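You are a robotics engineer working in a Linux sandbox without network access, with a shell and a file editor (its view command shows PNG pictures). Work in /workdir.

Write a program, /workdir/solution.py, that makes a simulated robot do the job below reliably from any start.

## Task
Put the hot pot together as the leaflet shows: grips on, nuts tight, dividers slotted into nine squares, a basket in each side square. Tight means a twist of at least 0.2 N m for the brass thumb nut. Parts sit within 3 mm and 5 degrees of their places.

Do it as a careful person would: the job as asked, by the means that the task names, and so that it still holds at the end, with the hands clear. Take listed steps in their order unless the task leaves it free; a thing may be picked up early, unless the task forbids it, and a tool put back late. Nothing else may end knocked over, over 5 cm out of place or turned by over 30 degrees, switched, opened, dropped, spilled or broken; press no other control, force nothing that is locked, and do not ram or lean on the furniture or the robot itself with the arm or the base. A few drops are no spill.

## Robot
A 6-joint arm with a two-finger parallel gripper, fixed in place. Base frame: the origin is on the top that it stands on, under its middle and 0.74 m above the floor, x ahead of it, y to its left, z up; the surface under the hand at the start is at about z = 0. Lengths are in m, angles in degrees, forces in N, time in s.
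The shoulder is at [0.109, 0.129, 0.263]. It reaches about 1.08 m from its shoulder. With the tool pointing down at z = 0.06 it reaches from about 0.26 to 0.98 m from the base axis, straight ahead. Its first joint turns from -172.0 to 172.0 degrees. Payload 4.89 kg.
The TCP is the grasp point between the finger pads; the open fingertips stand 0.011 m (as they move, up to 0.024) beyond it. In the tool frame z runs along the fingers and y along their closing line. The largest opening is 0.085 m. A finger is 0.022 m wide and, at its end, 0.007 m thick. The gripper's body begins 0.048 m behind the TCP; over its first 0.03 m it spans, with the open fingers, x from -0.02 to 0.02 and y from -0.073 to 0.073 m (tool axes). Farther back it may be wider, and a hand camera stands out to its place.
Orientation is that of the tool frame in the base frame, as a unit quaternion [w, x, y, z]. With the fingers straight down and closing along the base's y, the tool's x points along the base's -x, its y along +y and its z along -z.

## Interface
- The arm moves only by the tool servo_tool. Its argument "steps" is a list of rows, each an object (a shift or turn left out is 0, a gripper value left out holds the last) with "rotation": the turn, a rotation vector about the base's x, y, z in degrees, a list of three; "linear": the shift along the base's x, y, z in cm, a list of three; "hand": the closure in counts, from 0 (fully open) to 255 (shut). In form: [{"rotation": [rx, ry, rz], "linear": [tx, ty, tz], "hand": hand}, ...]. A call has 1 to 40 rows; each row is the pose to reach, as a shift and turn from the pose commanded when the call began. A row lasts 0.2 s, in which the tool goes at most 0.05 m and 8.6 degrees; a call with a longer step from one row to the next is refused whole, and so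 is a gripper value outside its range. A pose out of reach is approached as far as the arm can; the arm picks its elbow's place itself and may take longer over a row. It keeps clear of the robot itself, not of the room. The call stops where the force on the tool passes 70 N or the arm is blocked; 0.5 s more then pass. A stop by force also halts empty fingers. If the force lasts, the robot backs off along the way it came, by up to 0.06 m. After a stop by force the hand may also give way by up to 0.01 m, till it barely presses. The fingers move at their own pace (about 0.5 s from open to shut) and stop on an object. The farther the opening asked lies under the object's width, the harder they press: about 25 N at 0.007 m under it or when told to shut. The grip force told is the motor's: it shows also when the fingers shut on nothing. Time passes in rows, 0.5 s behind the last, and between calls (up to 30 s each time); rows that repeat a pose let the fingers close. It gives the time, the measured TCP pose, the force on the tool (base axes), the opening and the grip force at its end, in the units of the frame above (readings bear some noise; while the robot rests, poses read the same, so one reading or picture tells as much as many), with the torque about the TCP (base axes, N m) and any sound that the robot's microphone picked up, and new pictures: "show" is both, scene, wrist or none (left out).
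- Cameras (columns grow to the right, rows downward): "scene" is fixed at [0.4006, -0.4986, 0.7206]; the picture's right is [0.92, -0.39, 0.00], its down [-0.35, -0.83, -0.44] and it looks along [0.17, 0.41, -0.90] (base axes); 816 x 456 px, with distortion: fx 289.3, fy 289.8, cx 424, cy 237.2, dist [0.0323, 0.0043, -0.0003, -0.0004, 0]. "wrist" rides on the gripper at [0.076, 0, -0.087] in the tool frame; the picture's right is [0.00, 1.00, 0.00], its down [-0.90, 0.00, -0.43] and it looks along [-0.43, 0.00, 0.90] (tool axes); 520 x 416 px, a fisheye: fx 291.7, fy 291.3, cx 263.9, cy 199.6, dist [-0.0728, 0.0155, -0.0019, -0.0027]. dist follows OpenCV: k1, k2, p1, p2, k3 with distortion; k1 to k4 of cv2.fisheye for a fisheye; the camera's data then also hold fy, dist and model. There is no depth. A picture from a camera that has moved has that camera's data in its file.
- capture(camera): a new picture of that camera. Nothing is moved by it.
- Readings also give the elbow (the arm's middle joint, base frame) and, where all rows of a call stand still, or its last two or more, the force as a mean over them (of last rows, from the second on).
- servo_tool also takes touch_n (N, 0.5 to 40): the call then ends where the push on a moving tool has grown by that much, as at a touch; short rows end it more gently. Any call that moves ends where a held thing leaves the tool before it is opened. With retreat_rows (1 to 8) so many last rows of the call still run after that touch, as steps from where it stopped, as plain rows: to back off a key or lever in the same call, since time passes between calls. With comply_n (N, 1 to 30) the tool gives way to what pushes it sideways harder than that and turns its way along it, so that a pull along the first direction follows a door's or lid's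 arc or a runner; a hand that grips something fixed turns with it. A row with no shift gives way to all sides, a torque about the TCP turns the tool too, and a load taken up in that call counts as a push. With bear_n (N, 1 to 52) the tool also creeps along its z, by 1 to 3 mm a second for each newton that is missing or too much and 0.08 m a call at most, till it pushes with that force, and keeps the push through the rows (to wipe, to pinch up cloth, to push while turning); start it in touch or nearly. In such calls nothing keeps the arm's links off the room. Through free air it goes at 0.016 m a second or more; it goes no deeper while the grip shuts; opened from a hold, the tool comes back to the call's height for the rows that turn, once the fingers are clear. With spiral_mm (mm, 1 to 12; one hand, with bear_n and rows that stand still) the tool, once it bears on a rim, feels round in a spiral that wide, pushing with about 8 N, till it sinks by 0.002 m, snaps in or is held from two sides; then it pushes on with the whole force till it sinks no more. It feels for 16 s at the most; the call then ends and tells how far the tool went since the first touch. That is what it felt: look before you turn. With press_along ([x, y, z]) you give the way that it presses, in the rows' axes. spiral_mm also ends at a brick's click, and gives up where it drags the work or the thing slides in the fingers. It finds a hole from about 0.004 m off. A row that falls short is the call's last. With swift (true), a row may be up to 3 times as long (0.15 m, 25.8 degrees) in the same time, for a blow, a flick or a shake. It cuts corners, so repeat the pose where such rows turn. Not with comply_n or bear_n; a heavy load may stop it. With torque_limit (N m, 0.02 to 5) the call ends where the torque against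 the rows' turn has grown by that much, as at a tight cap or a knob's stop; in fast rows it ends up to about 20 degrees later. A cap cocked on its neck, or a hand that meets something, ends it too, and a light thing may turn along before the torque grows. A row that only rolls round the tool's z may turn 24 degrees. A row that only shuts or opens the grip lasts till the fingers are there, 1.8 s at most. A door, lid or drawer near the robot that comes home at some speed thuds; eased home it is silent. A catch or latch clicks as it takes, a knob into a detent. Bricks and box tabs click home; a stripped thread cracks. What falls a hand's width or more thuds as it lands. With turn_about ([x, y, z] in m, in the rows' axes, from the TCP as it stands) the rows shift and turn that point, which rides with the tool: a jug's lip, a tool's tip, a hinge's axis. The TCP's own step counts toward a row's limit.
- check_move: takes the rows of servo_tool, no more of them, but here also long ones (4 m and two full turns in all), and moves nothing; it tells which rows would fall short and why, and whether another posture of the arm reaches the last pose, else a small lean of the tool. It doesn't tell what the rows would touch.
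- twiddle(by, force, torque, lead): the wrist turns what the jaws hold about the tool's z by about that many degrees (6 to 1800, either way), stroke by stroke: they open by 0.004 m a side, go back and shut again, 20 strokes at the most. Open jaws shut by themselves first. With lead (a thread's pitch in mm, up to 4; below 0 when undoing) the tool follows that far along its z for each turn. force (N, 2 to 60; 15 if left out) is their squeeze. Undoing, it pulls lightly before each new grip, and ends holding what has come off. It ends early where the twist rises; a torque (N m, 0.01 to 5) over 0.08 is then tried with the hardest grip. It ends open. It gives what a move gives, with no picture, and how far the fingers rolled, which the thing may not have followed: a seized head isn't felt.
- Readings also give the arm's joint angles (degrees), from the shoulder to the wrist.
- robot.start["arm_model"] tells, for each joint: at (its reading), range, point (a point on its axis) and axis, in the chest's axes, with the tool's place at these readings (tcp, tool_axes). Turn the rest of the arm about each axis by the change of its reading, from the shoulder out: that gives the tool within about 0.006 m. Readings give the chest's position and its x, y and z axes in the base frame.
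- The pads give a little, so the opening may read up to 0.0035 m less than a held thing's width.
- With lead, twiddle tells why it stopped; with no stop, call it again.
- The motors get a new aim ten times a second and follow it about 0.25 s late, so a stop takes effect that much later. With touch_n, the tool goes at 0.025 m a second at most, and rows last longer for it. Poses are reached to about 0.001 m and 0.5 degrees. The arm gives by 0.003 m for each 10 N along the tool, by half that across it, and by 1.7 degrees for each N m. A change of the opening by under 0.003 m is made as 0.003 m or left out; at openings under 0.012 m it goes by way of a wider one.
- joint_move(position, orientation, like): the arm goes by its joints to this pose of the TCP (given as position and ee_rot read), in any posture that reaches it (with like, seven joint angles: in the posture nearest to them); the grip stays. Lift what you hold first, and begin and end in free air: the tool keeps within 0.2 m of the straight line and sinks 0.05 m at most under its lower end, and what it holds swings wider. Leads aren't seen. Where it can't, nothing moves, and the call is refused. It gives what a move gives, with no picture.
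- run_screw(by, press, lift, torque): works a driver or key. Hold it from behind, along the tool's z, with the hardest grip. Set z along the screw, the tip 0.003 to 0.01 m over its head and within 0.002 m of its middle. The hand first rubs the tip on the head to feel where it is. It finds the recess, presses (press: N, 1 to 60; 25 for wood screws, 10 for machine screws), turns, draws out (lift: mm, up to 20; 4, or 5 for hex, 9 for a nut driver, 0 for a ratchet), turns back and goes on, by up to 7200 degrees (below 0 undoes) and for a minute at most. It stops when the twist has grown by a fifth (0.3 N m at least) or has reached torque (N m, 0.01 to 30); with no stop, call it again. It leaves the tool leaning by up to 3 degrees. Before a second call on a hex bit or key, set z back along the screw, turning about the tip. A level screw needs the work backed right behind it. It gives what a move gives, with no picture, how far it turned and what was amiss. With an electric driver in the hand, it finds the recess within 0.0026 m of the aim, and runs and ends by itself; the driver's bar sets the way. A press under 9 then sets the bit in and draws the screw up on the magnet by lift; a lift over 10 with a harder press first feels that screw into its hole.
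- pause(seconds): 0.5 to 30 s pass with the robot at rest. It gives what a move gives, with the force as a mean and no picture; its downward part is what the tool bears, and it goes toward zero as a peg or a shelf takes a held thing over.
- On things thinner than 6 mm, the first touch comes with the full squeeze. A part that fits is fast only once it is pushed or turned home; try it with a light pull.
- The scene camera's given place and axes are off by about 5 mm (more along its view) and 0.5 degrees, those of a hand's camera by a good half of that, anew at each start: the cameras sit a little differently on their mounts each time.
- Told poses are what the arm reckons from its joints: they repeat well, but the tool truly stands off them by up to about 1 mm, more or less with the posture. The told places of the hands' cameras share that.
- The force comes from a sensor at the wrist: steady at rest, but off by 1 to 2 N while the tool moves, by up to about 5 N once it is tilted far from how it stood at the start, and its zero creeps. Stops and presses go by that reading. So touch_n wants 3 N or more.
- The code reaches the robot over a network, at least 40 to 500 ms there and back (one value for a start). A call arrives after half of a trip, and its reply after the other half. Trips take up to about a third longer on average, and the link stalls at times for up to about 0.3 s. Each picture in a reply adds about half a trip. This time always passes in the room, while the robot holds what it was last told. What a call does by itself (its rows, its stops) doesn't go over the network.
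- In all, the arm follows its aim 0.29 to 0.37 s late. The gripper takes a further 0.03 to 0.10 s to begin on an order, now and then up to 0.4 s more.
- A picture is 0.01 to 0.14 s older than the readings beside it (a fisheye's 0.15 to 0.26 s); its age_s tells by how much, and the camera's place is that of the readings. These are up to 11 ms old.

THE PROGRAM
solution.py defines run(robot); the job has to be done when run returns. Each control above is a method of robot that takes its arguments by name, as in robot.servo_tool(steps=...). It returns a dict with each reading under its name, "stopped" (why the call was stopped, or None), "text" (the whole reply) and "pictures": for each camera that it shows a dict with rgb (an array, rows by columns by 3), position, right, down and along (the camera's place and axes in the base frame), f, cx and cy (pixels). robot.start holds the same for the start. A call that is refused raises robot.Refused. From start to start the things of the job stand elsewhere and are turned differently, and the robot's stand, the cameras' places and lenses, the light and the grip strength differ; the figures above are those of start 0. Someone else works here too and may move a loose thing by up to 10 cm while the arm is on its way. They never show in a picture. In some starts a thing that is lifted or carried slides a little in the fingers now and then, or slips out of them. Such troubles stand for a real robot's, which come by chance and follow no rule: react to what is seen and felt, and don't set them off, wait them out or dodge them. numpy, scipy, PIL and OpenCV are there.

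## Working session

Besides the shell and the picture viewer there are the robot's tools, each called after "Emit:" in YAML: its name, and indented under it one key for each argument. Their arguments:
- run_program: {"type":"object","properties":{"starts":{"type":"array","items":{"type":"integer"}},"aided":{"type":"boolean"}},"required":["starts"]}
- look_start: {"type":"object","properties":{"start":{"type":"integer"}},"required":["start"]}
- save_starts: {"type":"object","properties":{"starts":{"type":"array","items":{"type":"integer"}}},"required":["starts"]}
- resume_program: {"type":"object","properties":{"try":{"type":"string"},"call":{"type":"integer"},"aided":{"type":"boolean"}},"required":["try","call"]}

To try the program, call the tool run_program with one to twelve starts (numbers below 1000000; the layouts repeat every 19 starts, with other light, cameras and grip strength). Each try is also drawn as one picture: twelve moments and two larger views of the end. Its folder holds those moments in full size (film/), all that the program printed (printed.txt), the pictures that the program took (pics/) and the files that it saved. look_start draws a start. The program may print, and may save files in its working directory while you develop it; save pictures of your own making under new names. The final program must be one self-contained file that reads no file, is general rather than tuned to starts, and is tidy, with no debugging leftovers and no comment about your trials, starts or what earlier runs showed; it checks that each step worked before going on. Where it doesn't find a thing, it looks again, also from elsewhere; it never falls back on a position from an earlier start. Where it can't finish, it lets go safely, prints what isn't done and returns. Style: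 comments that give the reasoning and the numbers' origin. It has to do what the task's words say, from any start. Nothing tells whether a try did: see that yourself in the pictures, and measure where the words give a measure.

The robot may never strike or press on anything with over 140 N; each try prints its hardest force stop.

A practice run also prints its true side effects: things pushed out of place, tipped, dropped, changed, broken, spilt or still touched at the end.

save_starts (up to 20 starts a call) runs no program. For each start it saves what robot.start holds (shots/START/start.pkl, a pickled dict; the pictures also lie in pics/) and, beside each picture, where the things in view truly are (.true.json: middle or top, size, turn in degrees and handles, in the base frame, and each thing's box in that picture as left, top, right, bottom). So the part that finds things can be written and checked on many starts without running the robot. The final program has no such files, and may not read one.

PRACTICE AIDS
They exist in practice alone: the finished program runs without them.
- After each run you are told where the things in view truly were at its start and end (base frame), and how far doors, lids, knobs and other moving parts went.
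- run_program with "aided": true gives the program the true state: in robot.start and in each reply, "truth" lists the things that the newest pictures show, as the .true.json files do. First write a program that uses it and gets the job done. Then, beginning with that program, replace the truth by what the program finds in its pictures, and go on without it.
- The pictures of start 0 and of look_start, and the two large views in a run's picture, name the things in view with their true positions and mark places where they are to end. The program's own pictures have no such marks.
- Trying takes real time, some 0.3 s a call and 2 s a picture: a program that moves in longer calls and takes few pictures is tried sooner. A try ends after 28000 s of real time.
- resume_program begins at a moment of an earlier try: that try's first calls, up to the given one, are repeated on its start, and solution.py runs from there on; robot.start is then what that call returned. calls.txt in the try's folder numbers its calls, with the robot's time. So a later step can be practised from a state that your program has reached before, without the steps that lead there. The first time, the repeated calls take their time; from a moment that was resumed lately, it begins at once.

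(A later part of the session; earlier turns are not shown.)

```bash
cd /workdir/dev/src; cat 00_head.py 05_parts.py 20_world.py 90_job.py
```

```text
"""Puts the nine-square hot pot together in the leaflet's order.

Lengths are in metres, angles in degrees, all in the base frame unless said otherwise.
A tool pose is [x, y, z, yaw, pitch, roll]: the hand camera looks towards the heading `yaw` and
the jaws close across it; `pitch` leans the fingers from straight down towards that heading, and
`roll` leans them to its right.
"""
import collections
import contextlib
import copy
import functools
import itertools
import math
import operator

import cv2
import numpy as np
from scipy import ndimage
from scipy.optimize import least_squares, minimize
from scipy.spatial.transform import Rotation

UP = np.array([0.0, 0.0, 1.0])


class Trouble(Exception):
    """A step did not go as it should; the message says what was seen or felt."""


class NoWay(Trouble):
    """A move was not begun, since the arm would not get there freely."""


class Stuck(NoWay):
    """A move ended short of its goal."""


class Astray(Trouble):
    """A part is not where or how it should be, but somewhere near `spot`."""

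    def __init__(self, message, spot):
        super().__init__(message)
        self.spot = spot


class Dropped(Astray):
    """What the hand held has left it."""


def unit(v):
    return v / np.linalg.norm(v, axis=-1, keepdims=True)


def wrap(angle, period=360.0):
    return (angle + period / 2) % period - period / 2


def apart(a, b):
    return math.hypot(a[0] - b[0], a[1] - b[1])


def heading(yaw):
    a = np.radians(yaw)
    return np.stack([np.cos(a), np.sin(a), np.zeros_like(a)], -1)


def bearing(v):
    return np.degrees(np.arctan2(v[..., 1], v[..., 0]))


def level_axes(yaw):
    return np.stack([heading(yaw), heading(yaw + 90.0), UP], -1)


def tool_axes(pose):
    """The tool's x, y and z as columns, for one pose or for many."""
    ahead, left = heading(pose[..., 3]), heading(pose[..., 3] + 90.0)
    pitch, roll = np.radians(pose[..., 4:5]), np.radians(pose[..., 5:6])
    down = ahead * np.sin(pitch) - UP * np.cos(pitch)
    return np.stack([-ahead * np.cos(pitch) - UP * np.sin(pitch), left * np.cos(roll) + down * np.sin(roll),
                     down * np.cos(roll) - left * np.sin(roll)], -1)


def make_pose(point, yaw, pitch=0.0, roll=0.0):
    return np.array([*point, yaw, pitch, roll], float)


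def pose_of(point, axes):
    x, y, z = axes.T
    return make_pose(point, bearing(-x), *np.degrees([math.asin(-x[2]), math.atan2(-y[2], -z[2])]))


def shifted(pose, by):
    """A pose shifted by one vector, or by each of many."""
    return pose + np.concatenate([by, np.zeros_like(by)], -1)


def raised(pose, by):
    return shifted(pose, by * UP)


# ---------------------------------------------------------------------------------- the parts
# Sizes as measured in the hand camera's pictures. A thing's origin is the middle of its foot and
# its x runs along its length; the pot's x runs through both lugs.

RIM_RADIUS, RIM_TOP, POT_FLOOR = 0.1158, 0.0717, 0.004
LUG_END, LUG_HALF_WIDTH, LUG_TOP = 0.160, 0.033, 0.058
STUD_X, STUD_TOP = 0.146, 0.084
GRIP_HALF, GRIP_HEIGHT, HOLE_PITCH = (0.040, 0.014), 0.014, 0.025
NUT_RADIUS, NUT_COLLAR, NUT_HEIGHT = 0.0125, 0.004, 0.014
NUT_TOP = LUG_TOP + GRIP_HEIGHT + NUT_HEIGHT   # once it is tight
DIVIDER_HALF, DIVIDER_HEIGHT, SLOT_X = 0.103, 0.058, 0.036
RACK_TOP, RACK_POSTS = 0.068, 0.028            # the tops of its dividers and of its posts
RACK_SLOTS = (-0.06, -0.02, 0.02, 0.06)
BASKET_RADIUS, BASKET_RIM = 0.027, 0.0514
KNOB_RADIUS, KNOB_FOOT, KNOB_TOP = 0.0076, 0.079, 0.111
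SQUARE_X = 0.0737                              # midway between a divider and the pot's wall
LEAFLET_HALF, LEAFLET_TOP, LEAFLET_DEPTH = 0.21, 0.265, 0.195
LOOSE_KINDS, ROUND_KINDS = ("grip", "nut", "basket"), ("nut", "basket")


class Thing:
    def __init__(self, kind, place, axes):
        self.kind, self.place, self.axes = kind, np.array(place, float), axes

    @property
    def yaw(self):
        return bearing(self.axes[:, 1]) - 90.0

    @property
    def tilt(self):
        return math.degrees(math.acos(np.clip(self.axes[2, 2], -1.0, 1.0)))

    @property
    def middle(self):
        return self.point([0.0, 0.0, MIDDLES[self.kind]])

    @property
    def skin(self):
        return self.point(SKINS[self.kind])

    def point(self, local):
        return self.place + np.asarray(local, float) @ self.axes.T

    def moved(self, change):
        """A copy shifted and turned (radians) along its own axes."""
        return Thing(self.kind, self.point(change[:3]),
                     self.axes @ Rotation.from_rotvec(change[3:6]).as_matrix())

    def nudged(self, change):
        """A copy shifted along its own axes and turned (radians) about its middle."""
        moved = self.moved(change)
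        return centred(self.kind, self.middle + moved.place - self.place, moved.axes)

    def flipped(self):
        return self.nudged(np.array([0.0, 0.0, 0.0, math.pi, 0.0, 0.0]))


def upright(kind, place, yaw):
    return Thing(kind, place, level_axes(yaw))


def box(half_x, half_y, low, high):
    return np.array(list(itertools.product((-half_x, half_x), (-half_y, half_y), (low, high))))


def sheet(half_x, half_y, height):
    """Points about a centimetre apart on the two long sides of a box."""
    along, up = np.linspace(-half_x, half_x, round(200 * half_x) + 1), np.linspace(0, height, round(100 * height) + 1)
    return np.array(list(itertools.product(along, {-half_y, half_y}, up)))


def rings(*levels):
    """Points round a turned body, given as (radius, height) pairs."""
    return np.vstack([radius * heading(np.arange(0.0, 360.0, 15.0)) + height * UP for radius, height in levels])


# The coloured body of each small part, as points of its convex hull.
BODIES = {"grip": box(*GRIP_HALF, 0.0, GRIP_HEIGHT),
          "nut": rings((0.007, 0.0), (NUT_RADIUS, NUT_COLLAR), (NUT_RADIUS, NUT_HEIGHT)),
          "basket": rings((0.005, KNOB_FOOT), (KNOB_RADIUS, KNOB_FOOT + 0.003),
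                          (KNOB_RADIUS, KNOB_TOP - 0.006), (0.005, KNOB_TOP))}
CUP = rings((BASKET_RADIUS, 0.0), (BASKET_RADIUS, BASKET_RIM))

# Points all over each part, and the height of the middle about which it is turned over.
SKINS = {"grip": sheet(*GRIP_HALF, GRIP_HEIGHT), "nut": BODIES["nut"],
         "basket": np.vstack([BODIES["basket"], CUP, rings((BASKET_RADIUS, BASKET_RIM / 2))]),
         "divider": sheet(DIVIDER_HALF, 0.0, DIVIDER_HEIGHT)}
MIDDLES = {"grip": GRIP_HEIGHT / 2, "nut": (NUT_COLLAR + NUT_HEIGHT) / 2, "basket": (KNOB_FOOT + KNOB_TOP) / 2,
           "divider": DIVIDER_HEIGHT / 2}


def centred(kind, middle, axes):
    return Thing(kind, middle - MIDDLES[kind] * axes[:, 2], axes)


# ---------------------------------------------------------------------------------- the room

# The arm's lengths, from the joint places in robot.start["arm_model"].
SHOULDER = np.array([0.06, 0.0, 0.263])        # on the first joint's axis
UPPER_ARM, FOREARM, WRIST_LINK, HAND_LENGTH = 0.425, 0.392, 0.100, 0.242
SIDE_OFFSET = 0.134                            # the hand stands this far left of the arm's plane
STRETCH = (0.160, 0.803)                       # shoulder to wrist, short of the elbow's limits
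WRIST_TURN = 168.0                             # the last joint stops at 175


def finger_reach(opening):
    """How far the fingertips stand beyond the TCP: they swing on a 57 mm link, from 11 mm when
    open to 24 mm when shut."""
    return math.sqrt(0.05715 ** 2 - (opening / 2 - 0.0049) ** 2) - 0.033


def hand_balls(opening):
    """Balls (x, y, z, radius in the tool's axes) that cover the fingers, the body and the camera."""
    tip, half = finger_reach(opening) + 0.001, opening / 2
    finger = [(0.007, half + 0.0035, tip - 0.004, 0.0045), (-0.007, half + 0.0035, tip - 0.004, 0.0045),
              (0.0, half + 0.005, tip - 0.022, 0.012), (0.0, half + 0.015, tip - 0.048, 0.019),
              (0.0, half / 2 + 0.038, tip - 0.072, 0.020), (0.0, 0.053, -0.070, 0.022)]
    body = [(0.0, 0.0, -0.072, 0.025), (0.0, 0.0, -0.115, 0.045), (0.0, 0.0, -0.170, 0.045),
            (0.082, 0.0, -0.090, 0.033), (0.055, 0.0, -0.115, 0.020), (-0.044, 0.0, -0.100, 0.036)]
    return np.array(finger + [(x, -y, z, r) for x, y, z, r in finger] + body)


def posture(poses):
    """For tool poses: how far each lies within reach (below 0: out of it), the first joint's
    angle, and balls that cover the arm's links with the elbow up."""
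    axes = tool_axes(poses)
    hand, ahead = axes[..., 2], -axes[..., 0]
    wrist = poses[:, :3] - HAND_LENGTH * hand
    out = wrist - SHOULDER
    radius = np.maximum(np.hypot(out[:, 0], out[:, 1]), SIDE_OFFSET + 1e-6)
    swing = bearing(out) - np.degrees(np.arcsin(SIDE_OFFSET / radius))
    forward, left = heading(swing), heading(swing + 90.0)
    link = unit(np.cross(hand, left))
    knuckle = wrist - WRIST_LINK * link
    u, v = ((knuckle - SHOULDER) * forward).sum(1), knuckle[:, 2] - SHOULDER[2]
    stretch = np.hypot(u, v)
    roll = np.degrees(np.arctan2((np.cross(link, ahead) * hand).sum(1), (link * ahead).sum(1)))
    spare = np.min([stretch - STRETCH[0], STRETCH[1] - stretch, u - 0.03,
                    (WRIST_TURN - np.abs(roll)) * 0.002], axis=0)

    cosine = (UPPER_ARM ** 2 + stretch ** 2 - FOREARM ** 2) / (2 * UPPER_ARM * stretch)
    rise = (np.arctan2(v, u) + np.arccos(np.clip(cosine, -1, 1)))[:, None]
    elbow = SHOULDER + UPPER_ARM * (np.cos(rise) * forward + np.sin(rise) * UP)
    forearm_end = knuckle - SIDE_OFFSET * left
    centres = [wrist, knuckle]
    centres += [elbow + t * (forearm_end - elbow) for t in np.linspace(0, 1, 7)]
    centres += [SHOULDER + t * (elbow - SHOULDER) + SIDE_OFFSET * left for t in np.linspace(0.2, 1, 5)]
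    return spare, swing, np.stack(centres, 1)


# The radii of those balls: joint housings, and the thinner tubes between them.
LINK_RADII = np.array([0.055, 0.062, 0.062, *[0.048] * 5, *[0.062] * 6])


def block(centre, yaw, half_x, half_y, top, rounding=0.0, bottom=-1.0):
    """An upright obstacle: a rectangle grown by `rounding`, from `bottom` up to `top`."""
    return [centre[0], centre[1], yaw, half_x, half_y, top, rounding, bottom]


STAND = [block((0.02, -0.04), 0.0, 0.135, 0.17, 0.12),     # the plate that the robot stands on
         block((-0.08, -0.165), 0.0, 0.0, 0.0, 1.2, 0.035)]    # and the pole on its corner
COLUMN = [block(SHOULDER, 0.0, 0.0, 0.0, 0.34, 0.085)]     # the robot's own foot


def blocks_of(thing):
    place, yaw = thing.place, thing.yaw
    if thing.kind == "leaflet":
        steps = [(0.165 * k / 10, LEAFLET_TOP * (k + 1) / 10) for k in range(10)]      # a tent, as a stair
        return [block(thing.point([(front + LEAFLET_DEPTH) / 2, 0, 0]), yaw, (LEAFLET_DEPTH - front) / 2,
                      LEAFLET_HALF + 0.01, top) for front, top in steps]
    if thing.kind == "wall":
        return [block(thing.point([1.0, 0, 0]), yaw, 1.01, 3.0, 3.0)]                  # with 1 cm to spare
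    if thing.kind.startswith("pot"):
        return [block(place, yaw, 0.0, 0.0, RIM_TOP, RIM_RADIUS)] + [
            block(thing.point([x, 0, 0]), yaw, *GRIP_HALF[::-1], NUT_TOP) for x in (STUD_X, -STUD_X)]
    foot = place[2]
    shapes = {"rack": [(0.0, 0.0, RACK_TOP, 0.125)],
              "divider": [(DIVIDER_HALF, 0.001, foot + DIVIDER_HEIGHT, 0.0)],
              "grip": [(*GRIP_HALF, foot + GRIP_HEIGHT, 0.0, foot)],
              "nut": [(0.0, 0.0, foot + NUT_HEIGHT, NUT_RADIUS, foot)],
              "basket": [(0.0, 0.0, foot + BASKET_RIM, BASKET_RADIUS), (0.0, 0.0, foot + KNOB_TOP, KNOB_RADIUS)]}
    return [block(place, yaw, *shape) for shape in shapes[thing.kind]]


def details_of(thing):
    """The bare pot and the bare rack piece by piece, for reaching into them."""
    def both(x, y, *shape):
        return [block(thing.point([side * x, y, 0.0]), thing.yaw, *shape) for side in (1, -1)]

    if thing.kind == "rack":
        posts = [b for y in RACK_SLOTS for b in both(0.06, y, 0.008, 0.009, RACK_POSTS)]
        return [block(thing.place, thing.yaw, 0.07, 0.08, RACK_TOP - DIVIDER_HEIGHT), *posts]
    wall = [block(thing.point((RIM_RADIUS - 0.0035) * heading(turn)), thing.yaw + turn, 0.0033, 0.01, RIM_TOP)
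            for turn in np.arange(0.0, 360.0, 10.0)]
    guides = [b for y in (SLOT_X, -SLOT_X) for b in both(0.098, y, 0.007, 0.004, 0.06)]
    lugs = both(LUG_END - 0.023, 0.0, 0.023, LUG_HALF_WIDTH, LUG_TOP, 0.0, LUG_TOP - 0.004)
    studs = both(STUD_X, 0.0, 0.0, 0.0, STUD_TOP, 0.003, LUG_TOP)
    return [block(thing.place, 0.0, 0.0, 0.0, POT_FLOOR, 0.11), *wall, *guides, *lugs, *studs]


def block_round(part):
    """One obstacle round a part that lies any way up."""
    axis = part.axes[:, 2 if part.kind == "basket" else 0]
    axes = level_axes(bearing(axis))
    low, high = (part.skin @ axes).min(0), (part.skin @ axes).max(0)
    return block(axes @ (low + high) / 2, bearing(axis), *(high - low)[:2] / 2, high[2])


def load_balls(held):
    """Balls that cover a held thing, whose place and axes are given in the tool's."""
    local = {"grip": [(x, 0.0, 0.014, 0.015) for x in (-0.028, 0.0, 0.028)],
             "nut": [(0.0, 0.0, 0.013, 0.014)],
             "basket": [(0.0, 0.0, 0.026, 0.032)],
             "divider": [(x, 0.0, z, 0.016) for x in np.linspace(-0.09, 0.09, 7) for z in (0.015, 0.043)]}[held.kind]
    return np.array([[*held.point(ball[:3]), ball[3]] for ball in local])


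def distance(points, blocks):
    """From each point to the nearest block; below 0 inside one."""
    x, y, yaw, half_x, half_y, top, rounding, bottom = np.array(blocks).T
    dx, dy = points[..., :1] - x, points[..., 1:2] - y
    c, s = np.cos(np.radians(yaw)), np.sin(np.radians(yaw))
    u, v = np.abs(dx * c + dy * s) - half_x, np.abs(dy * c - dx * s) - half_y
    flat = np.hypot(np.maximum(u, 0), np.maximum(v, 0)) + np.minimum(np.maximum(u, v), 0) - rounding
    over = np.maximum(points[..., 2:] - top, bottom - points[..., 2:])
    return (np.hypot(np.maximum(flat, 0), np.maximum(over, 0))
            + np.minimum(np.maximum(flat, over), 0)).min(-1)


def clearance(poses, balls, blocks, overreach=0.0):
    """For each pose, the least gap from the hand (with its load) and the arm to the obstacles,
    the shoulder's own housing among them; a pose out of reach gets -1."""
    spare, swing, links = posture(poses)
    centres = poses[:, None, :3] + np.einsum("nij,mj->nmi", tool_axes(poses), balls[:, :3])
    housing = np.linalg.norm(centres - SHOULDER - SIDE_OFFSET * heading(swing + 90.0)[:, None], axis=-1) - 0.10
    hand = np.minimum(distance(centres, blocks + STAND + COLUMN), housing) - balls[:, 3]
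    arm = np.minimum(distance(links, blocks + STAND), links[..., 2]) - LINK_RADII
    # The fingertips are meant to come down to the table, the rest of the hand is not.
    table = np.where(balls[:, 2] < -0.015, centres[..., 2] - balls[:, 3], np.inf)
    return np.where(spare < -overreach, -1.0, np.min([hand.min(1), arm.min(1), table.min(1)], axis=0))


# ---------------------------------------------------------------------------------- the job

ANY_TURN = range(0, 360, 15)
SEATS = ([Seat("grip", [side * STUD_X, 0.0, LUG_TOP], (90, -90)) for side in (1, -1)]
         + [Seat("nut", [side * STUD_X, 0.0, NUT_REST], ANY_TURN) for side in (1, -1)]
         + [Seat("divider", [0.0, side * SLOT_X, POT_FLOOR], (0, 180), slots_up=True) for side in (1, -1)]
         + [Seat("divider", [side * SLOT_X, 0.0, POT_FLOOR], (90, -90)) for side in (1, -1)]
         + [Seat("basket", SQUARE_X * heading(turn) + POT_FLOOR * UP, ANY_TURN) for turn in (0.0, 90.0, 180.0, 270.0)])


MOST_SETBACKS, MOST_STEPS = 8, 24              # on the way to one seat


class Job(Rescuer):
    def open_seats(self):
        """The empty seats of the leaflet's first step that is not done."""
        empty = [seat for seat in SEATS if seat not in self.filled]
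        return [seat for seat in empty if (seat.kind, seat.slots_up) == (empty[0].kind, empty[0].slots_up)]

    def finish(self, seat):
        self.stray = None
        if seat.kind == "nut":
            self.tighten(seat)
        self.filled.append(seat)
        self.lost = None
        self.pot.kind = POT_KINDS[len(self.fitted("grip"))]

    def fill(self, seat):
        retaken = bool(self.held)
        if not retaken:
            self.arm.jaws(0.085)
            self.look_into_pot(self.arm.pose[3], self.arm.pose[3] + 180.0)
            if seat.kind == "divider":
                self.fetch_divider(seat.slots_up, seat.on(self.pot))
            else:
                self.fetch_part(seat.kind, seat.on(self.pot))
        self.put(seat, retaken)
        self.lost = self.pot.point(seat.place)         # till it is known to sit
        self.let_go()
        if not self.sits(seat, self.arm.look):
            raise Trouble(f"the {seat.kind} does not sit in its place")
        self.finish(seat)

    def inspect(self):
        """Only the baskets stand loose in the finished pot, so they are checked once more."""
        self.arm.jaws(0.085)
        self.look_into_pot(self.arm.pose[3], self.arm.pose[3] + 180.0)
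        for seat in [seat for seat in self.filled if seat.kind == "basket"]:
            knob = seat.on(self.pot)[0].middle
            if not self.sits(seat, functools.partial(self.look_at, knob, 0.2)):
                self.filled.remove(seat)
                raise Astray("a basket has left its place", knob)

    def mend(self, trouble):
        """Frees the hand after a setback. A part that would not go in is set down, to be taken anew."""
        if isinstance(trouble, Astray):
            self.lost = trouble.spot
        if self.held and not isinstance(trouble, Dropped):
            self.put_aside()
            self.move_on()
        else:
            self.back_off()

    def work(self):
        trouble, steps, setbacks = None, collections.Counter(), collections.Counter()
        while True:
            seats, stage = self.open_seats(), len(self.filled)
            steps[stage] += 1
            if steps[stage] > MOST_STEPS or setbacks[stage] > MOST_SETBACKS:
                raise Trouble("too many setbacks")
            note('==', seats[0].kind if seats else 'inspect', bool(trouble), self.lost)  #DBG
            try:
                if trouble:
                    self.mend(trouble)
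                elif not seats:
                    return self.inspect()
                elif self.lost is None:
                    self.fill(seats[0])
                elif seat := self.recover(seats):
                    self.finish(seat)
                trouble = None
            except Trouble as setback:
                print(f"Setback: {setback}")
                note('TROUBLE', setback)  #DBG
                trouble = setback
                setbacks[stage] += 1
                if isinstance(setback, Dropped):
                    self.held = None

    def leave(self):
        """Sets down what is still held, on a free spot or else right below, and takes the hand clear."""
        with contextlib.suppress(Trouble):
            if self.held:
                self.put_aside()
        with contextlib.suppress(Trouble):
            while self.held and not self.arm.feel(raised(self.arm.pose, -0.1), 4.0, pace=0.004):
                pass
        with contextlib.suppress(Trouble):
            self.back_off()


def run(robot):
    job = Job(robot)
    try:
        job.survey()
        job.work()
    except Trouble as trouble:
        job.leave()
        missing = [seat.kind for seat in SEATS if seat not in job.filled]
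        print(f"Stopped: {trouble}. Not done: {', '.join(missing) or 'the last check'}.")
```

View /workdir/v/a.png

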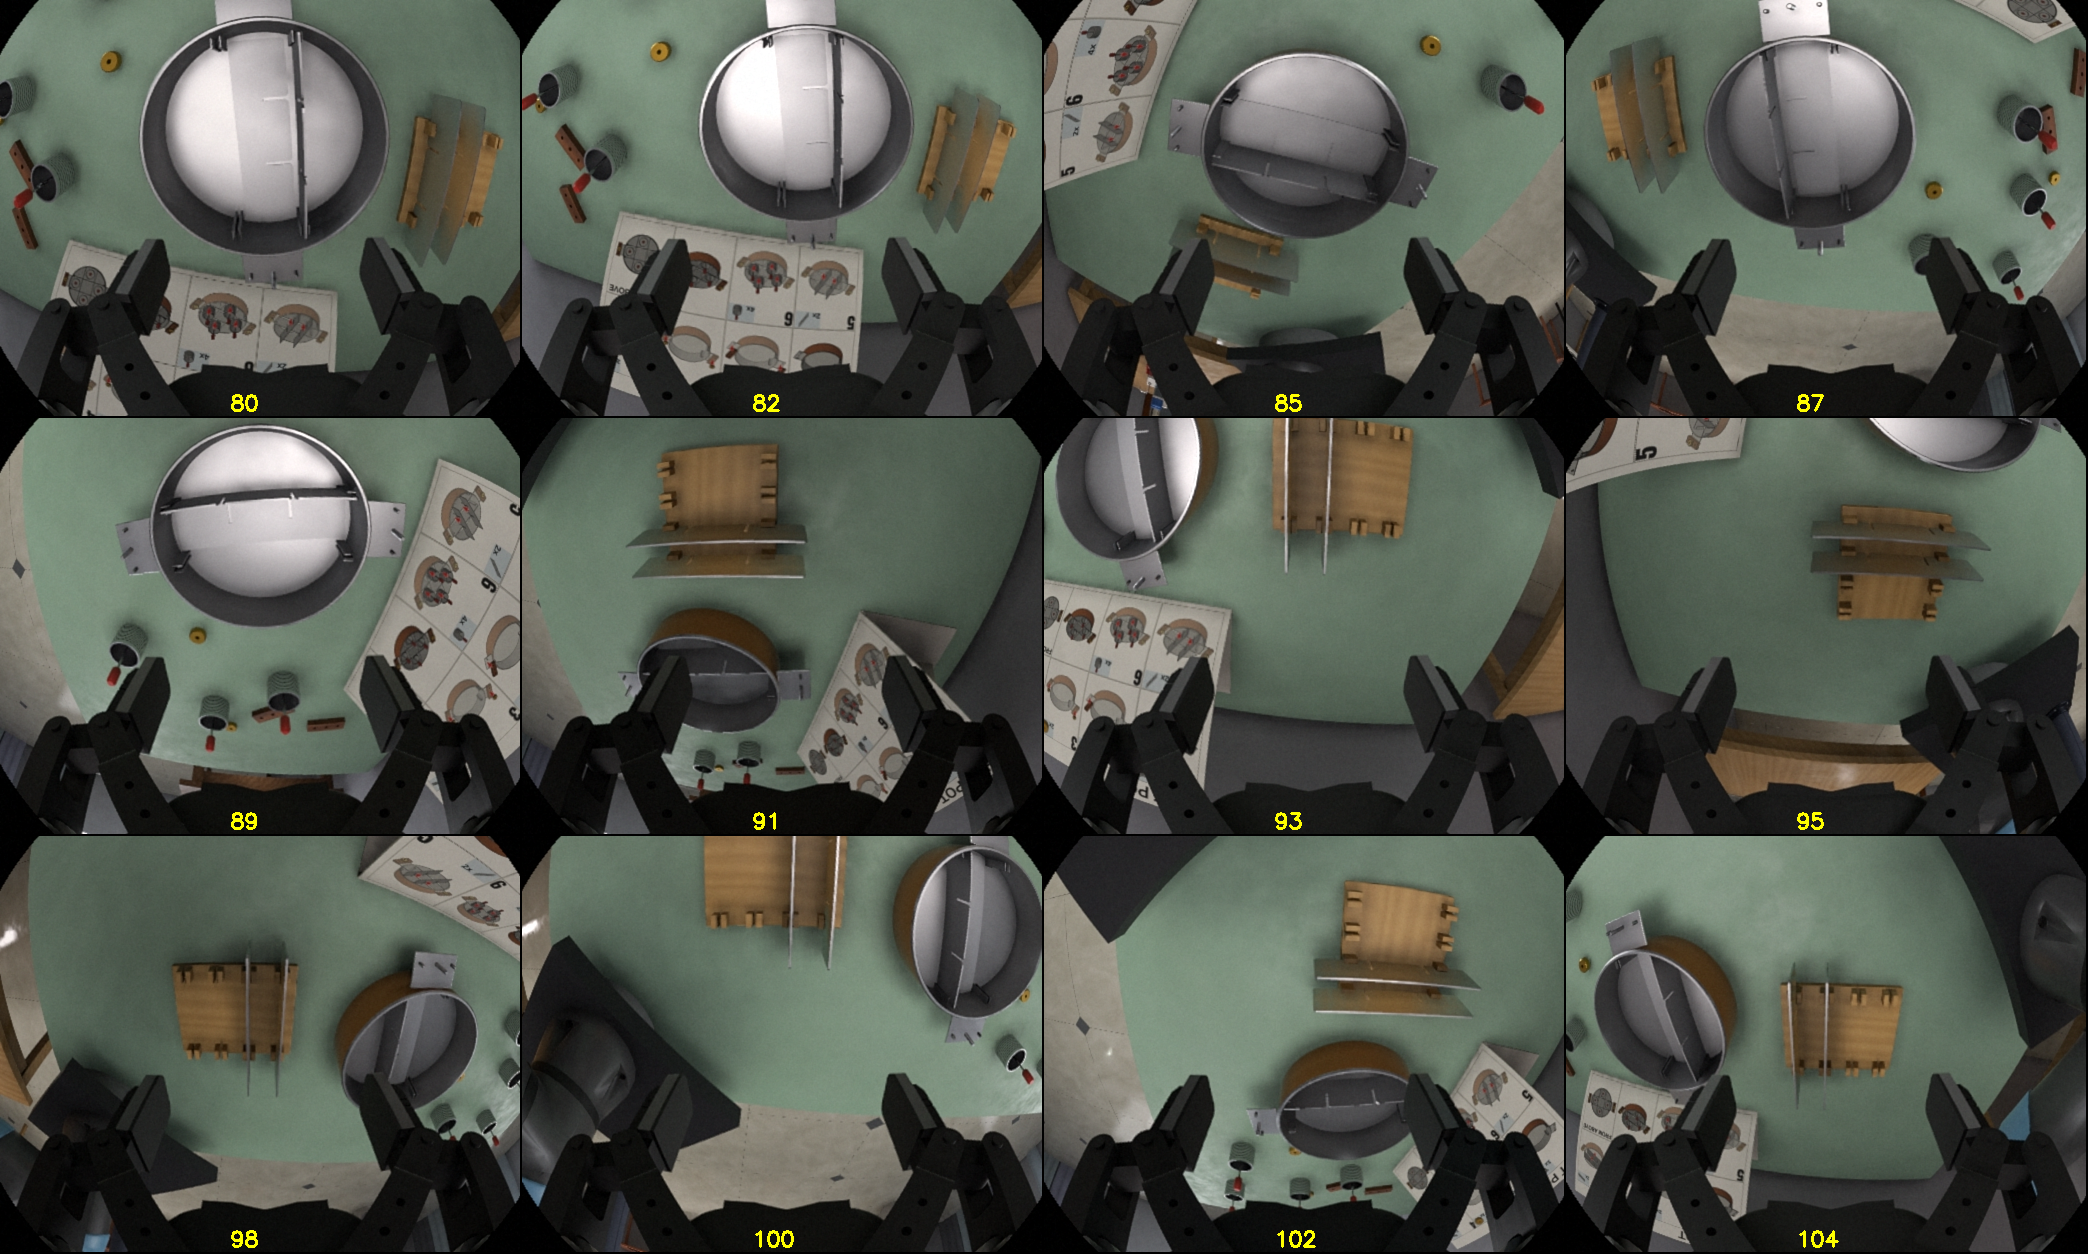

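```bash
cd /workdir/dev; cat rl.py runlib.py log.sh src/t8.py src/dbg.py; tail -60 ../runs/052_start11/log.txt | cut -c1-220
```

```text
exec(open('/workdir/dev/runlib.py').read())
exec(open('/workdir/dev/src/90_job.py').read())
_d=open('/workdir/dev/src/dbg.py').read(); exec(_d[_d.index('def _fmt'):_d.index('def note')])
note=lambda *a:print(*[_fmt(x) for x in a])
exec(open('/workdir/dev/lib.py').read())
def mount_of(run):
    l=[x for x in open(f'/workdir/runs/{run}/log.txt') if 'calib' in x][0]
    a=re.findall(r'\[([-\d. e]+)\]',l.split('calib')[1]); m=np.array(a[0].split(),float)*1e-3; r=np.radians(np.array(a[1].split(),float)); return np.r_[m,r]
class Run:
    def __init__(s,run):
        if not os.path.isdir(f'/workdir/runs/{run}'): run=os.path.basename(sorted(glob.glob(f'/workdir/runs/*_start{run}'))[-1])
        s.run=run; s.calls=pickle.load(open(f'/workdir/runs/{run}/calls.pkl','rb')); s.by={c[0]:c for c in s.calls}
        try: s.mount=mount_of(run)
        except Exception: s.mount=np.zeros(6)
        ns=[c[0] for c in s.calls if 'wrist' in (c[3].get('pictures') or {})]
        at={tuple(np.round(json.load(open(p[:-4]+".json"))["position"],5))+(round(json.load(open(p[:-4]+".json")).get("age_s",0),3),):p for p in pics(run)}
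        key=lambda d:tuple(np.round(d["position"],5))+(round(d.get("age_s",0),3),)
        s.png=dict(zip(ns,pics(run)[1:])) if len(pics(run))==len(ns)+1 else {n:at[key(s.by[n][3]["pictures"]["wrist"])] for n in ns if key(s.by[n][3]["pictures"]["wrist"]) in at}
    def arm(s,n):
        class R: start=s.by[n][3]
        a=Arm(R); a.mount=s.mount; return a
    def view(s,n): return view_of(s.png[n],s.by[n][3]['opening'],s.mount)
    def img(s,n):
        im=cv2.imread(s.png[n]); cv2.putText(im,str(n),(230,410),0,0.7,(0,255,255),2); return im
    def truth(s,n,name=''): return [(t['name'],t['centre'],t['yaw'],t['tilt']) for t in s.by[n][3].get('truth',[]) if name in t['name']]
    def show(s,ns,cols=3):
        tile([s.img(n) for n in ns if n in s.png],cols)
    def last(s,k,upto=10**9): return [n for n in s.png if n<=upto][-k:]
def drawfit(r,n,t,S=2,reach=3,box=(0,0,520,330)):
    v=r.view(n); x0,y0,w,h=box
    im=cv2.resize(r.img(n)[y0:y0+h,x0:x0+w],None,fx=S,fy=S,interpolation=cv2.INTER_CUBIC)
    pts,edges,nor,_=trace(v,t,reach)
    f=lambda u:tuple(np.round(((u-[x0,y0]+.5)*S-.5)*16).astype(int))
    for u in v.project(t.point(OUTLINES[t.kind][0]((v.place-t.place)@t.axes)[:,0])): cv2.circle(im,f(u),12,(255,255,0),-1,cv2.LINE_AA,4)
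    miss=((v.project(t.point(pts))-edges)*nor).sum(1)
    for u,m in zip(edges,miss): cv2.circle(im,f(u),24,(0,0,255) if abs(m)<1 else (255,0,255),-1,cv2.LINE_AA,4)
    return im

def job_at(r,n,state=None):
    class R: start=r.by[n][3]
    j=Job(R); j.arm.mount=r.mount
    d=state or pickle.load(open(f'/workdir/runs/{r.run}/state{n}.pkl','rb')); T=lambda t:t and Thing(*t)
    j.pot,j.rack,j.stray=T(d['pot']),T(d['rack']),T(d['stray'])
    for k in ('room','parts','racked'): setattr(j,k,[T(t) for t in d[k]])
    j.filled=[SEATS[i] for i in d['filled']]; j.arm.bias=d['bias']; j.arm.take(j.arm.reading); j.misses=d['misses']
    j.overview=[r.view(k) for k in list(r.png)[:d['n']]]
    return j,T(d['part'])
#!/bin/bash
# log.sh start [grep pattern]
d=$(ls -d /workdir/runs/*_start$1 | tail -1)
grep -v 'spot \|rack rack' $d/log.txt | grep -E "${2:-.}" | cut -c1-${3:-200}

def run(robot):
    j = Job(robot); j.survey()
    rng = np.random.default_rng(int(abs(j.arm.mount[0]) * 1e9))
    j.filled += SEATS[:4]
    class Kinds(list):
        def __getitem__(s, i): return 'pot'
    global POT_KINDS; POT_KINDS = Kinds()
    j.fill(SEATS[4]); seat = SEATS[5]
    j.arm.jaws(0.085); j.fetch_divider(True, seat.on(j.pot))
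    c = j.seat_costs(j.held, j.width + 0.012, seat.on(j.pot)).argmin()
    goal = raised(tool_pose(j.held, seat.on(j.pot)[c]), 0.09)
    goal[:3] += j.pot.axes[:, 1] * rng.uniform(0.005, 0.03); goal[3] += rng.uniform(-8, 8)
    j.travel([goal]); j.arm.jaws(0.03); j.held = None; note('INJECTED')
    j.mend(Dropped('x', j.arm.point))
    del SEATS[6:]
    try: j.work()
    except Trouble as t: print('Stopped', t); j.leave()

_LOG = open('log.txt', 'w')
_ROBOT = {'n': 0, 'clock': 0}
def _fmt(x):
    if isinstance(x, Thing):
        return f"{x.kind}[{x.place[0]*1e3:.1f},{x.place[1]*1e3:.1f},{x.place[2]*1e3:.1f} yaw {x.yaw:.2f} tilt {np.degrees(x.axes[2,0]):.1f},{np.degrees(x.axes[2,1]):.1f}]"
    if isinstance(x, (float, np.floating)): return f"{x:.4g}"
    if isinstance(x, np.ndarray): return np.array2string(x, precision=4 if np.abs(x).max(initial=0) < 1.5 else 2, suppress_small=True, max_line_width=300)
    if isinstance(x, (list, tuple)): return '(' + ' '.join(_fmt(y) for y in x) + ')'
    return str(x)
def note(*a):
    _LOG.write(f"[{_ROBOT['n']} {_ROBOT['clock']}] " + ' '.join(_fmt(x) for x in a) + '\n'); _LOG.flush()
class _Spy:
    def __init__(s, r): s._r = r; s.start = r.start; s.Refused = r.Refused; s.calls = []
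    def __getattr__(s, name):
        f = getattr(s._r, name)
        def g(**kw):
            r = f(**kw); _ROBOT['n'] += 1; _ROBOT['clock'] = r.get('clock', _ROBOT['clock'])
            s.calls.append((_ROBOT['n'], name, kw, {k: ({c: {a: b for a, b in p.items() if a != 'rgb'} for c, p in v.items()} if k == 'pictures' else v) for k, v in r.items()}))
            if r.get('stopped'): note('  STOP', name, r['stopped'].replace('the force on the tool changed by as much as was asked','touch').split('; the commanded')[0], r.get('position'), r.get('ft_force'), r.get('opening'))
            snd = [l for l in r['text'].split('\n') if 'sound' in l or 'heard' in l]
            if snd: note('  SOUND', snd)
            return r
        return g
_run = run
def run(robot):
    import pickle, time
    spy = _Spy(robot); t = time.process_time()
    try: _run(spy)
    finally:
        note('cpu', time.process_time() - t); pickle.dump(spy.calls, open('calls.pkl', 'wb'))

# practice only: let go of the load part way, to try the recovery
_INJ = {'left': None, 'plan': None, 'count': 0}
_close_on, _let_go = Picker.close_on, Fitter.let_go
def _close(s, grasp):
    _close_on(s, grasp)
    if _INJ['plan'] and grasp.thing.place[2] < 0.05:
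        _INJ['left'] = _INJ['plan'](grasp.thing.kind)
        if _INJ['left'] is not None: note('ARMED', grasp.thing.kind, _INJ['left'])
Picker.close_on = _close
_servo = Arm.servo
def _servo_inj(s, rows, **o):
    if _INJ['left'] is not None and ('touch_n' in o or 'hand' in rows[0]): _INJ['left'] = None
    if _INJ['left'] is not None and 'linear' in rows[0]:
        p = np.array([[0, 0, 0]] + [r['linear'] for r in rows]) / 100
        d = np.cumsum(np.linalg.norm(np.diff(p, axis=0), axis=1))
        if d[-1] > _INJ['left']:
            k = min(int(np.argmax(d > _INJ['left'])) + 1, len(rows) - 1); _INJ['left'] = None
            rows = [dict(r) for r in rows[:k + 2]]
            for r in rows[k:]: r['hand'] = float(np.interp(min(0.085, s.opening + 0.025), JAW_OPENINGS, JAW_COUNTS))
            with contextlib.suppress(Dropped): _servo(s, rows, **o)
            _servo(s, [{'hand': 255.0}] * 3)
            note('INJECTED', s.point)
            e = Dropped("it slipped out of the fingers", s.point); e.injected = True
            raise e
        _INJ['left'] -= d[-1]
    return _servo(s, rows, **o)
Arm.servo = _servo_inj

_measure = Rescuer.seat_under
def _dump(s, part, seats):
    import pickle
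    T = lambda t: t and (t.kind, t.place.copy(), t.axes.copy())
    pickle.dump(dict(pot=T(s.pot), rack=T(s.rack), stray=T(s.stray), part=T(part), room=[T(t) for t in s.room], parts=[T(t) for t in s.parts],
        racked=[T(t) for t in s.racked], filled=[SEATS.index(x) for x in s.filled], bias=s.arm.bias, misses=s.misses, n=len(s.overview)), open('state%d.pkl' % _ROBOT['n'], 'wb'))
    return _measure(s, part, seats)
Rescuer.seat_under = _dump
[224 611.8] == divider False [ 0.2716 -0.4307  0.0261]
[227 618.3] pot pot[559.6,-170.0,-0.1 yaw 58.73 tilt -0.0,-0.0] 0.9804 [-0.2851  0.0444 -0.1039]
[236 644.7] plate divider[262.7,-426.3,-2.8 yaw -225.42 tilt -0.0,0.9] 0.8577 (0.3123 0.3261 0.3386 0.3396 0.4558) 0.4797 0.00863 0.02634
[236 644.7] near ((divider[263.3,-425.7,55.2 yaw -45.42 tilt -0.0,-0.9] 0.4797))
[236 644.7] located divider[263.3,-425.7,55.2 yaw -45.42 tilt -0.0,-0.9] 179.1
[236 644.7] stage 2 1087 10
[244 675.2] pinch [  0.26  -0.42   0.06 -45.19  15.03   0.89] 0.002 [-1.55  0.   10.22]
[245 676.8] shut 0.002 0 21.1 [  0.26  -0.42   0.06 -45.47  14.93   0.85] (1 1.2 1.5)
[245 676.8] TROUBLE the jaws shut to 0.0 mm, which is no divider
[245 676.8] == divider True [ 0.263  -0.426   0.0262]
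[248 682.4] == divider False [ 0.263  -0.426   0.0262]
[251 688.7] pot pot[559.5,-169.8,-0.2 yaw 58.74 tilt 0.0,-0.0] 0.9837 [-0.1047  0.2264 -0.1515]
[260 715.1] plate divider[269.8,-433.5,-3.0 yaw -225.39 tilt 0.1,-0.2] 0.2619 (0.3192 0.3327 0.3467 0.3475 0.4689) 0.48 0.007454 -0.008508
[260 715.1] near ((divider[269.8,-433.5,-3.0 yaw -225.39 tilt 0.1,-0.2] 0.48))
[260 715.1] located divider[269.8,-433.5,-3.0 yaw -225.39 tilt 0.1,-0.2] 0.2619
[260 715.1] stage 0 1114 11
[268 737.0] pinch [  0.27  -0.44   0.06 134.68  15.09   0.26] 0.002 [13.46  0.   66.24]
[269 738.5] shut 0.002 0 21.5 [  0.27  -0.44   0.06 134.32  15.13   0.37] (-0.1 -0.8 0.8)
[269 738.5] TROUBLE the jaws shut to 0.0 mm, which is no divider
[269 738.5] == divider True [ 0.2697 -0.4336  0.026 ]
[272 744.2] == divider False [ 0.2697 -0.4336  0.026 ]
[277 760.7] pot pot[559.9,-170.2,0.1 yaw 58.77 tilt 0.0,0.0] 0.9837 [ 0.4228 -0.4216  0.1193]
[287 791.3] plate divider[259.9,-423.5,-2.7 yaw -225.26 tilt 0.2,-0.3] 0.3814 (0.3383 0.3436 0.3528 0.3534 0.4698) 0.4816 -0.008266 0.03591
[287 791.3] near ((divider[259.8,-423.8,55.3 yaw -45.26 tilt 0.2,0.3] 0.4816))
[287 791.3] located divider[259.8,-423.8,55.3 yaw -45.26 tilt 0.2,0.3] 179.6
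[287 791.3] stage 2 1090 12
[296 828.3] pinch [  0.25  -0.42   0.06 134.55 -29.83   0.39] 0.002 [ 3.    0.   10.82]
[297 829.9] shut 0.002 0 21.5 [  0.25  -0.42   0.06 134.91 -29.52   0.48] (1.9 0.6 1.7)
[297 829.9] TROUBLE the jaws shut to 0.0 mm, which is no divider
[297 829.9] == divider True [ 0.2598 -0.4236  0.0263]
[300 835.5] == divider False [ 0.2598 -0.4236  0.0263]
[305 851.6] pot pot[559.8,-170.1,0.1 yaw 58.79 tilt 0.0,0.0] 0.9751 [-0.0927  0.0628  0.1206]
[315 882.7] plate divider[246.3,-409.8,-2.8 yaw -225.20 tilt 0.0,-0.1] 0.1172 (0.317 0.333 0.3534 0.3578 0.4708) 0.4808 0.003413 -0.02212
[315 882.7] near ((divider[246.3,-409.8,-2.8 yaw -225.20 tilt 0.0,-0.1] 0.4808))
[315 882.7] located divider[246.3,-409.8,-2.8 yaw -225.20 tilt 0.0,-0.1] 0.1172
[315 882.7] stage 0 1039 13
[324 911.0] pinch [  0.24  -0.4    0.06 134.73 -29.98   0.13] 0.002 [-26.     0.    61.05]
[325 912.5] shut 0.002 0 21.7 [  0.24  -0.4    0.06 134.93 -30.1    0.07] (0.9 0.7 1.5)
[325 912.5] TROUBLE the jaws shut to 0.0 mm, which is no divider
[325 912.5] == divider True [ 0.2463 -0.4098  0.0262]
[328 918.2] == divider False [ 0.2463 -0.4098  0.0262]
[333 934.9] pot pot[560.1,-170.2,0.0 yaw 58.75 tilt 0.0,0.0] 0.9837 [ 0.2847 -0.0615  0.0306]
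[343 966.7] plate divider[259.1,-423.0,-2.5 yaw -225.39 tilt -0.0,-0.2] 0.2161 (0.314 0.3409 0.3582 0.4218 0.4653) 0.4829 0.003373 -0.0007456
[343 966.7] near ((divider[259.1,-423.0,-2.5 yaw -225.39 tilt -0.0,-0.2] 0.4829))
[343 966.7] located divider[259.1,-423.0,-2.5 yaw -225.39 tilt -0.0,-0.2] 0.2161
[343 966.7] stage 0 1091 14
[351 988.9] pinch [  0.25  -0.42   0.06 -45.51  30.03  -0.25] 0.002 [26.    0.   61.05]
[352 990.4] shut 0.002 0 19.4 [  0.25  -0.42   0.06 -45.78  29.95  -0.32] (1 1.3 2)
[352 990.4] TROUBLE the jaws shut to 0.0 mm, which is no divider
[352 990.4] == divider True [ 0.2591 -0.423   0.0265]
[355 996.0] == divider False [ 0.2591 -0.423   0.0265]
[358 1002.3] pot pot[559.4,-169.8,-0.0 yaw 58.75 tilt -0.0,-0.0] 0.9837 [-0.6797  0.3386 -0.0283]
[367 1029.0] plate divider[266.7,-430.4,-2.7 yaw -225.27 tilt 0.2,-0.2] 0.2659 (0.3376 0.3505 0.3509 0.3664 0.4695) 0.4829 0.00204 0.0005879
[367 1029.0] near ((divider[266.7,-430.4,-2.7 yaw -225.27 tilt 0.2,-0.2] 0.4829))
[367 1029.0] located divider[266.7,-430.4,-2.7 yaw -225.27 tilt 0.2,-0.2] 0.2659
[367 1029.0] stage 0 1110 15
[375 1051.0] pinch [  0.27  -0.44   0.06 -45.16 -30.18  -0.23] 0.002 [-26.     0.    61.05]
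[376 1052.5] shut 0.002 0 20.5 [  0.27  -0.44   0.06 -44.89 -30.19  -0.2 ] (-0.4 -1.3 0.6)
[376 1052.5] TROUBLE the jaws shut to 0.0 mm, which is no divider
[379 1058.2] cpu 86.8
```

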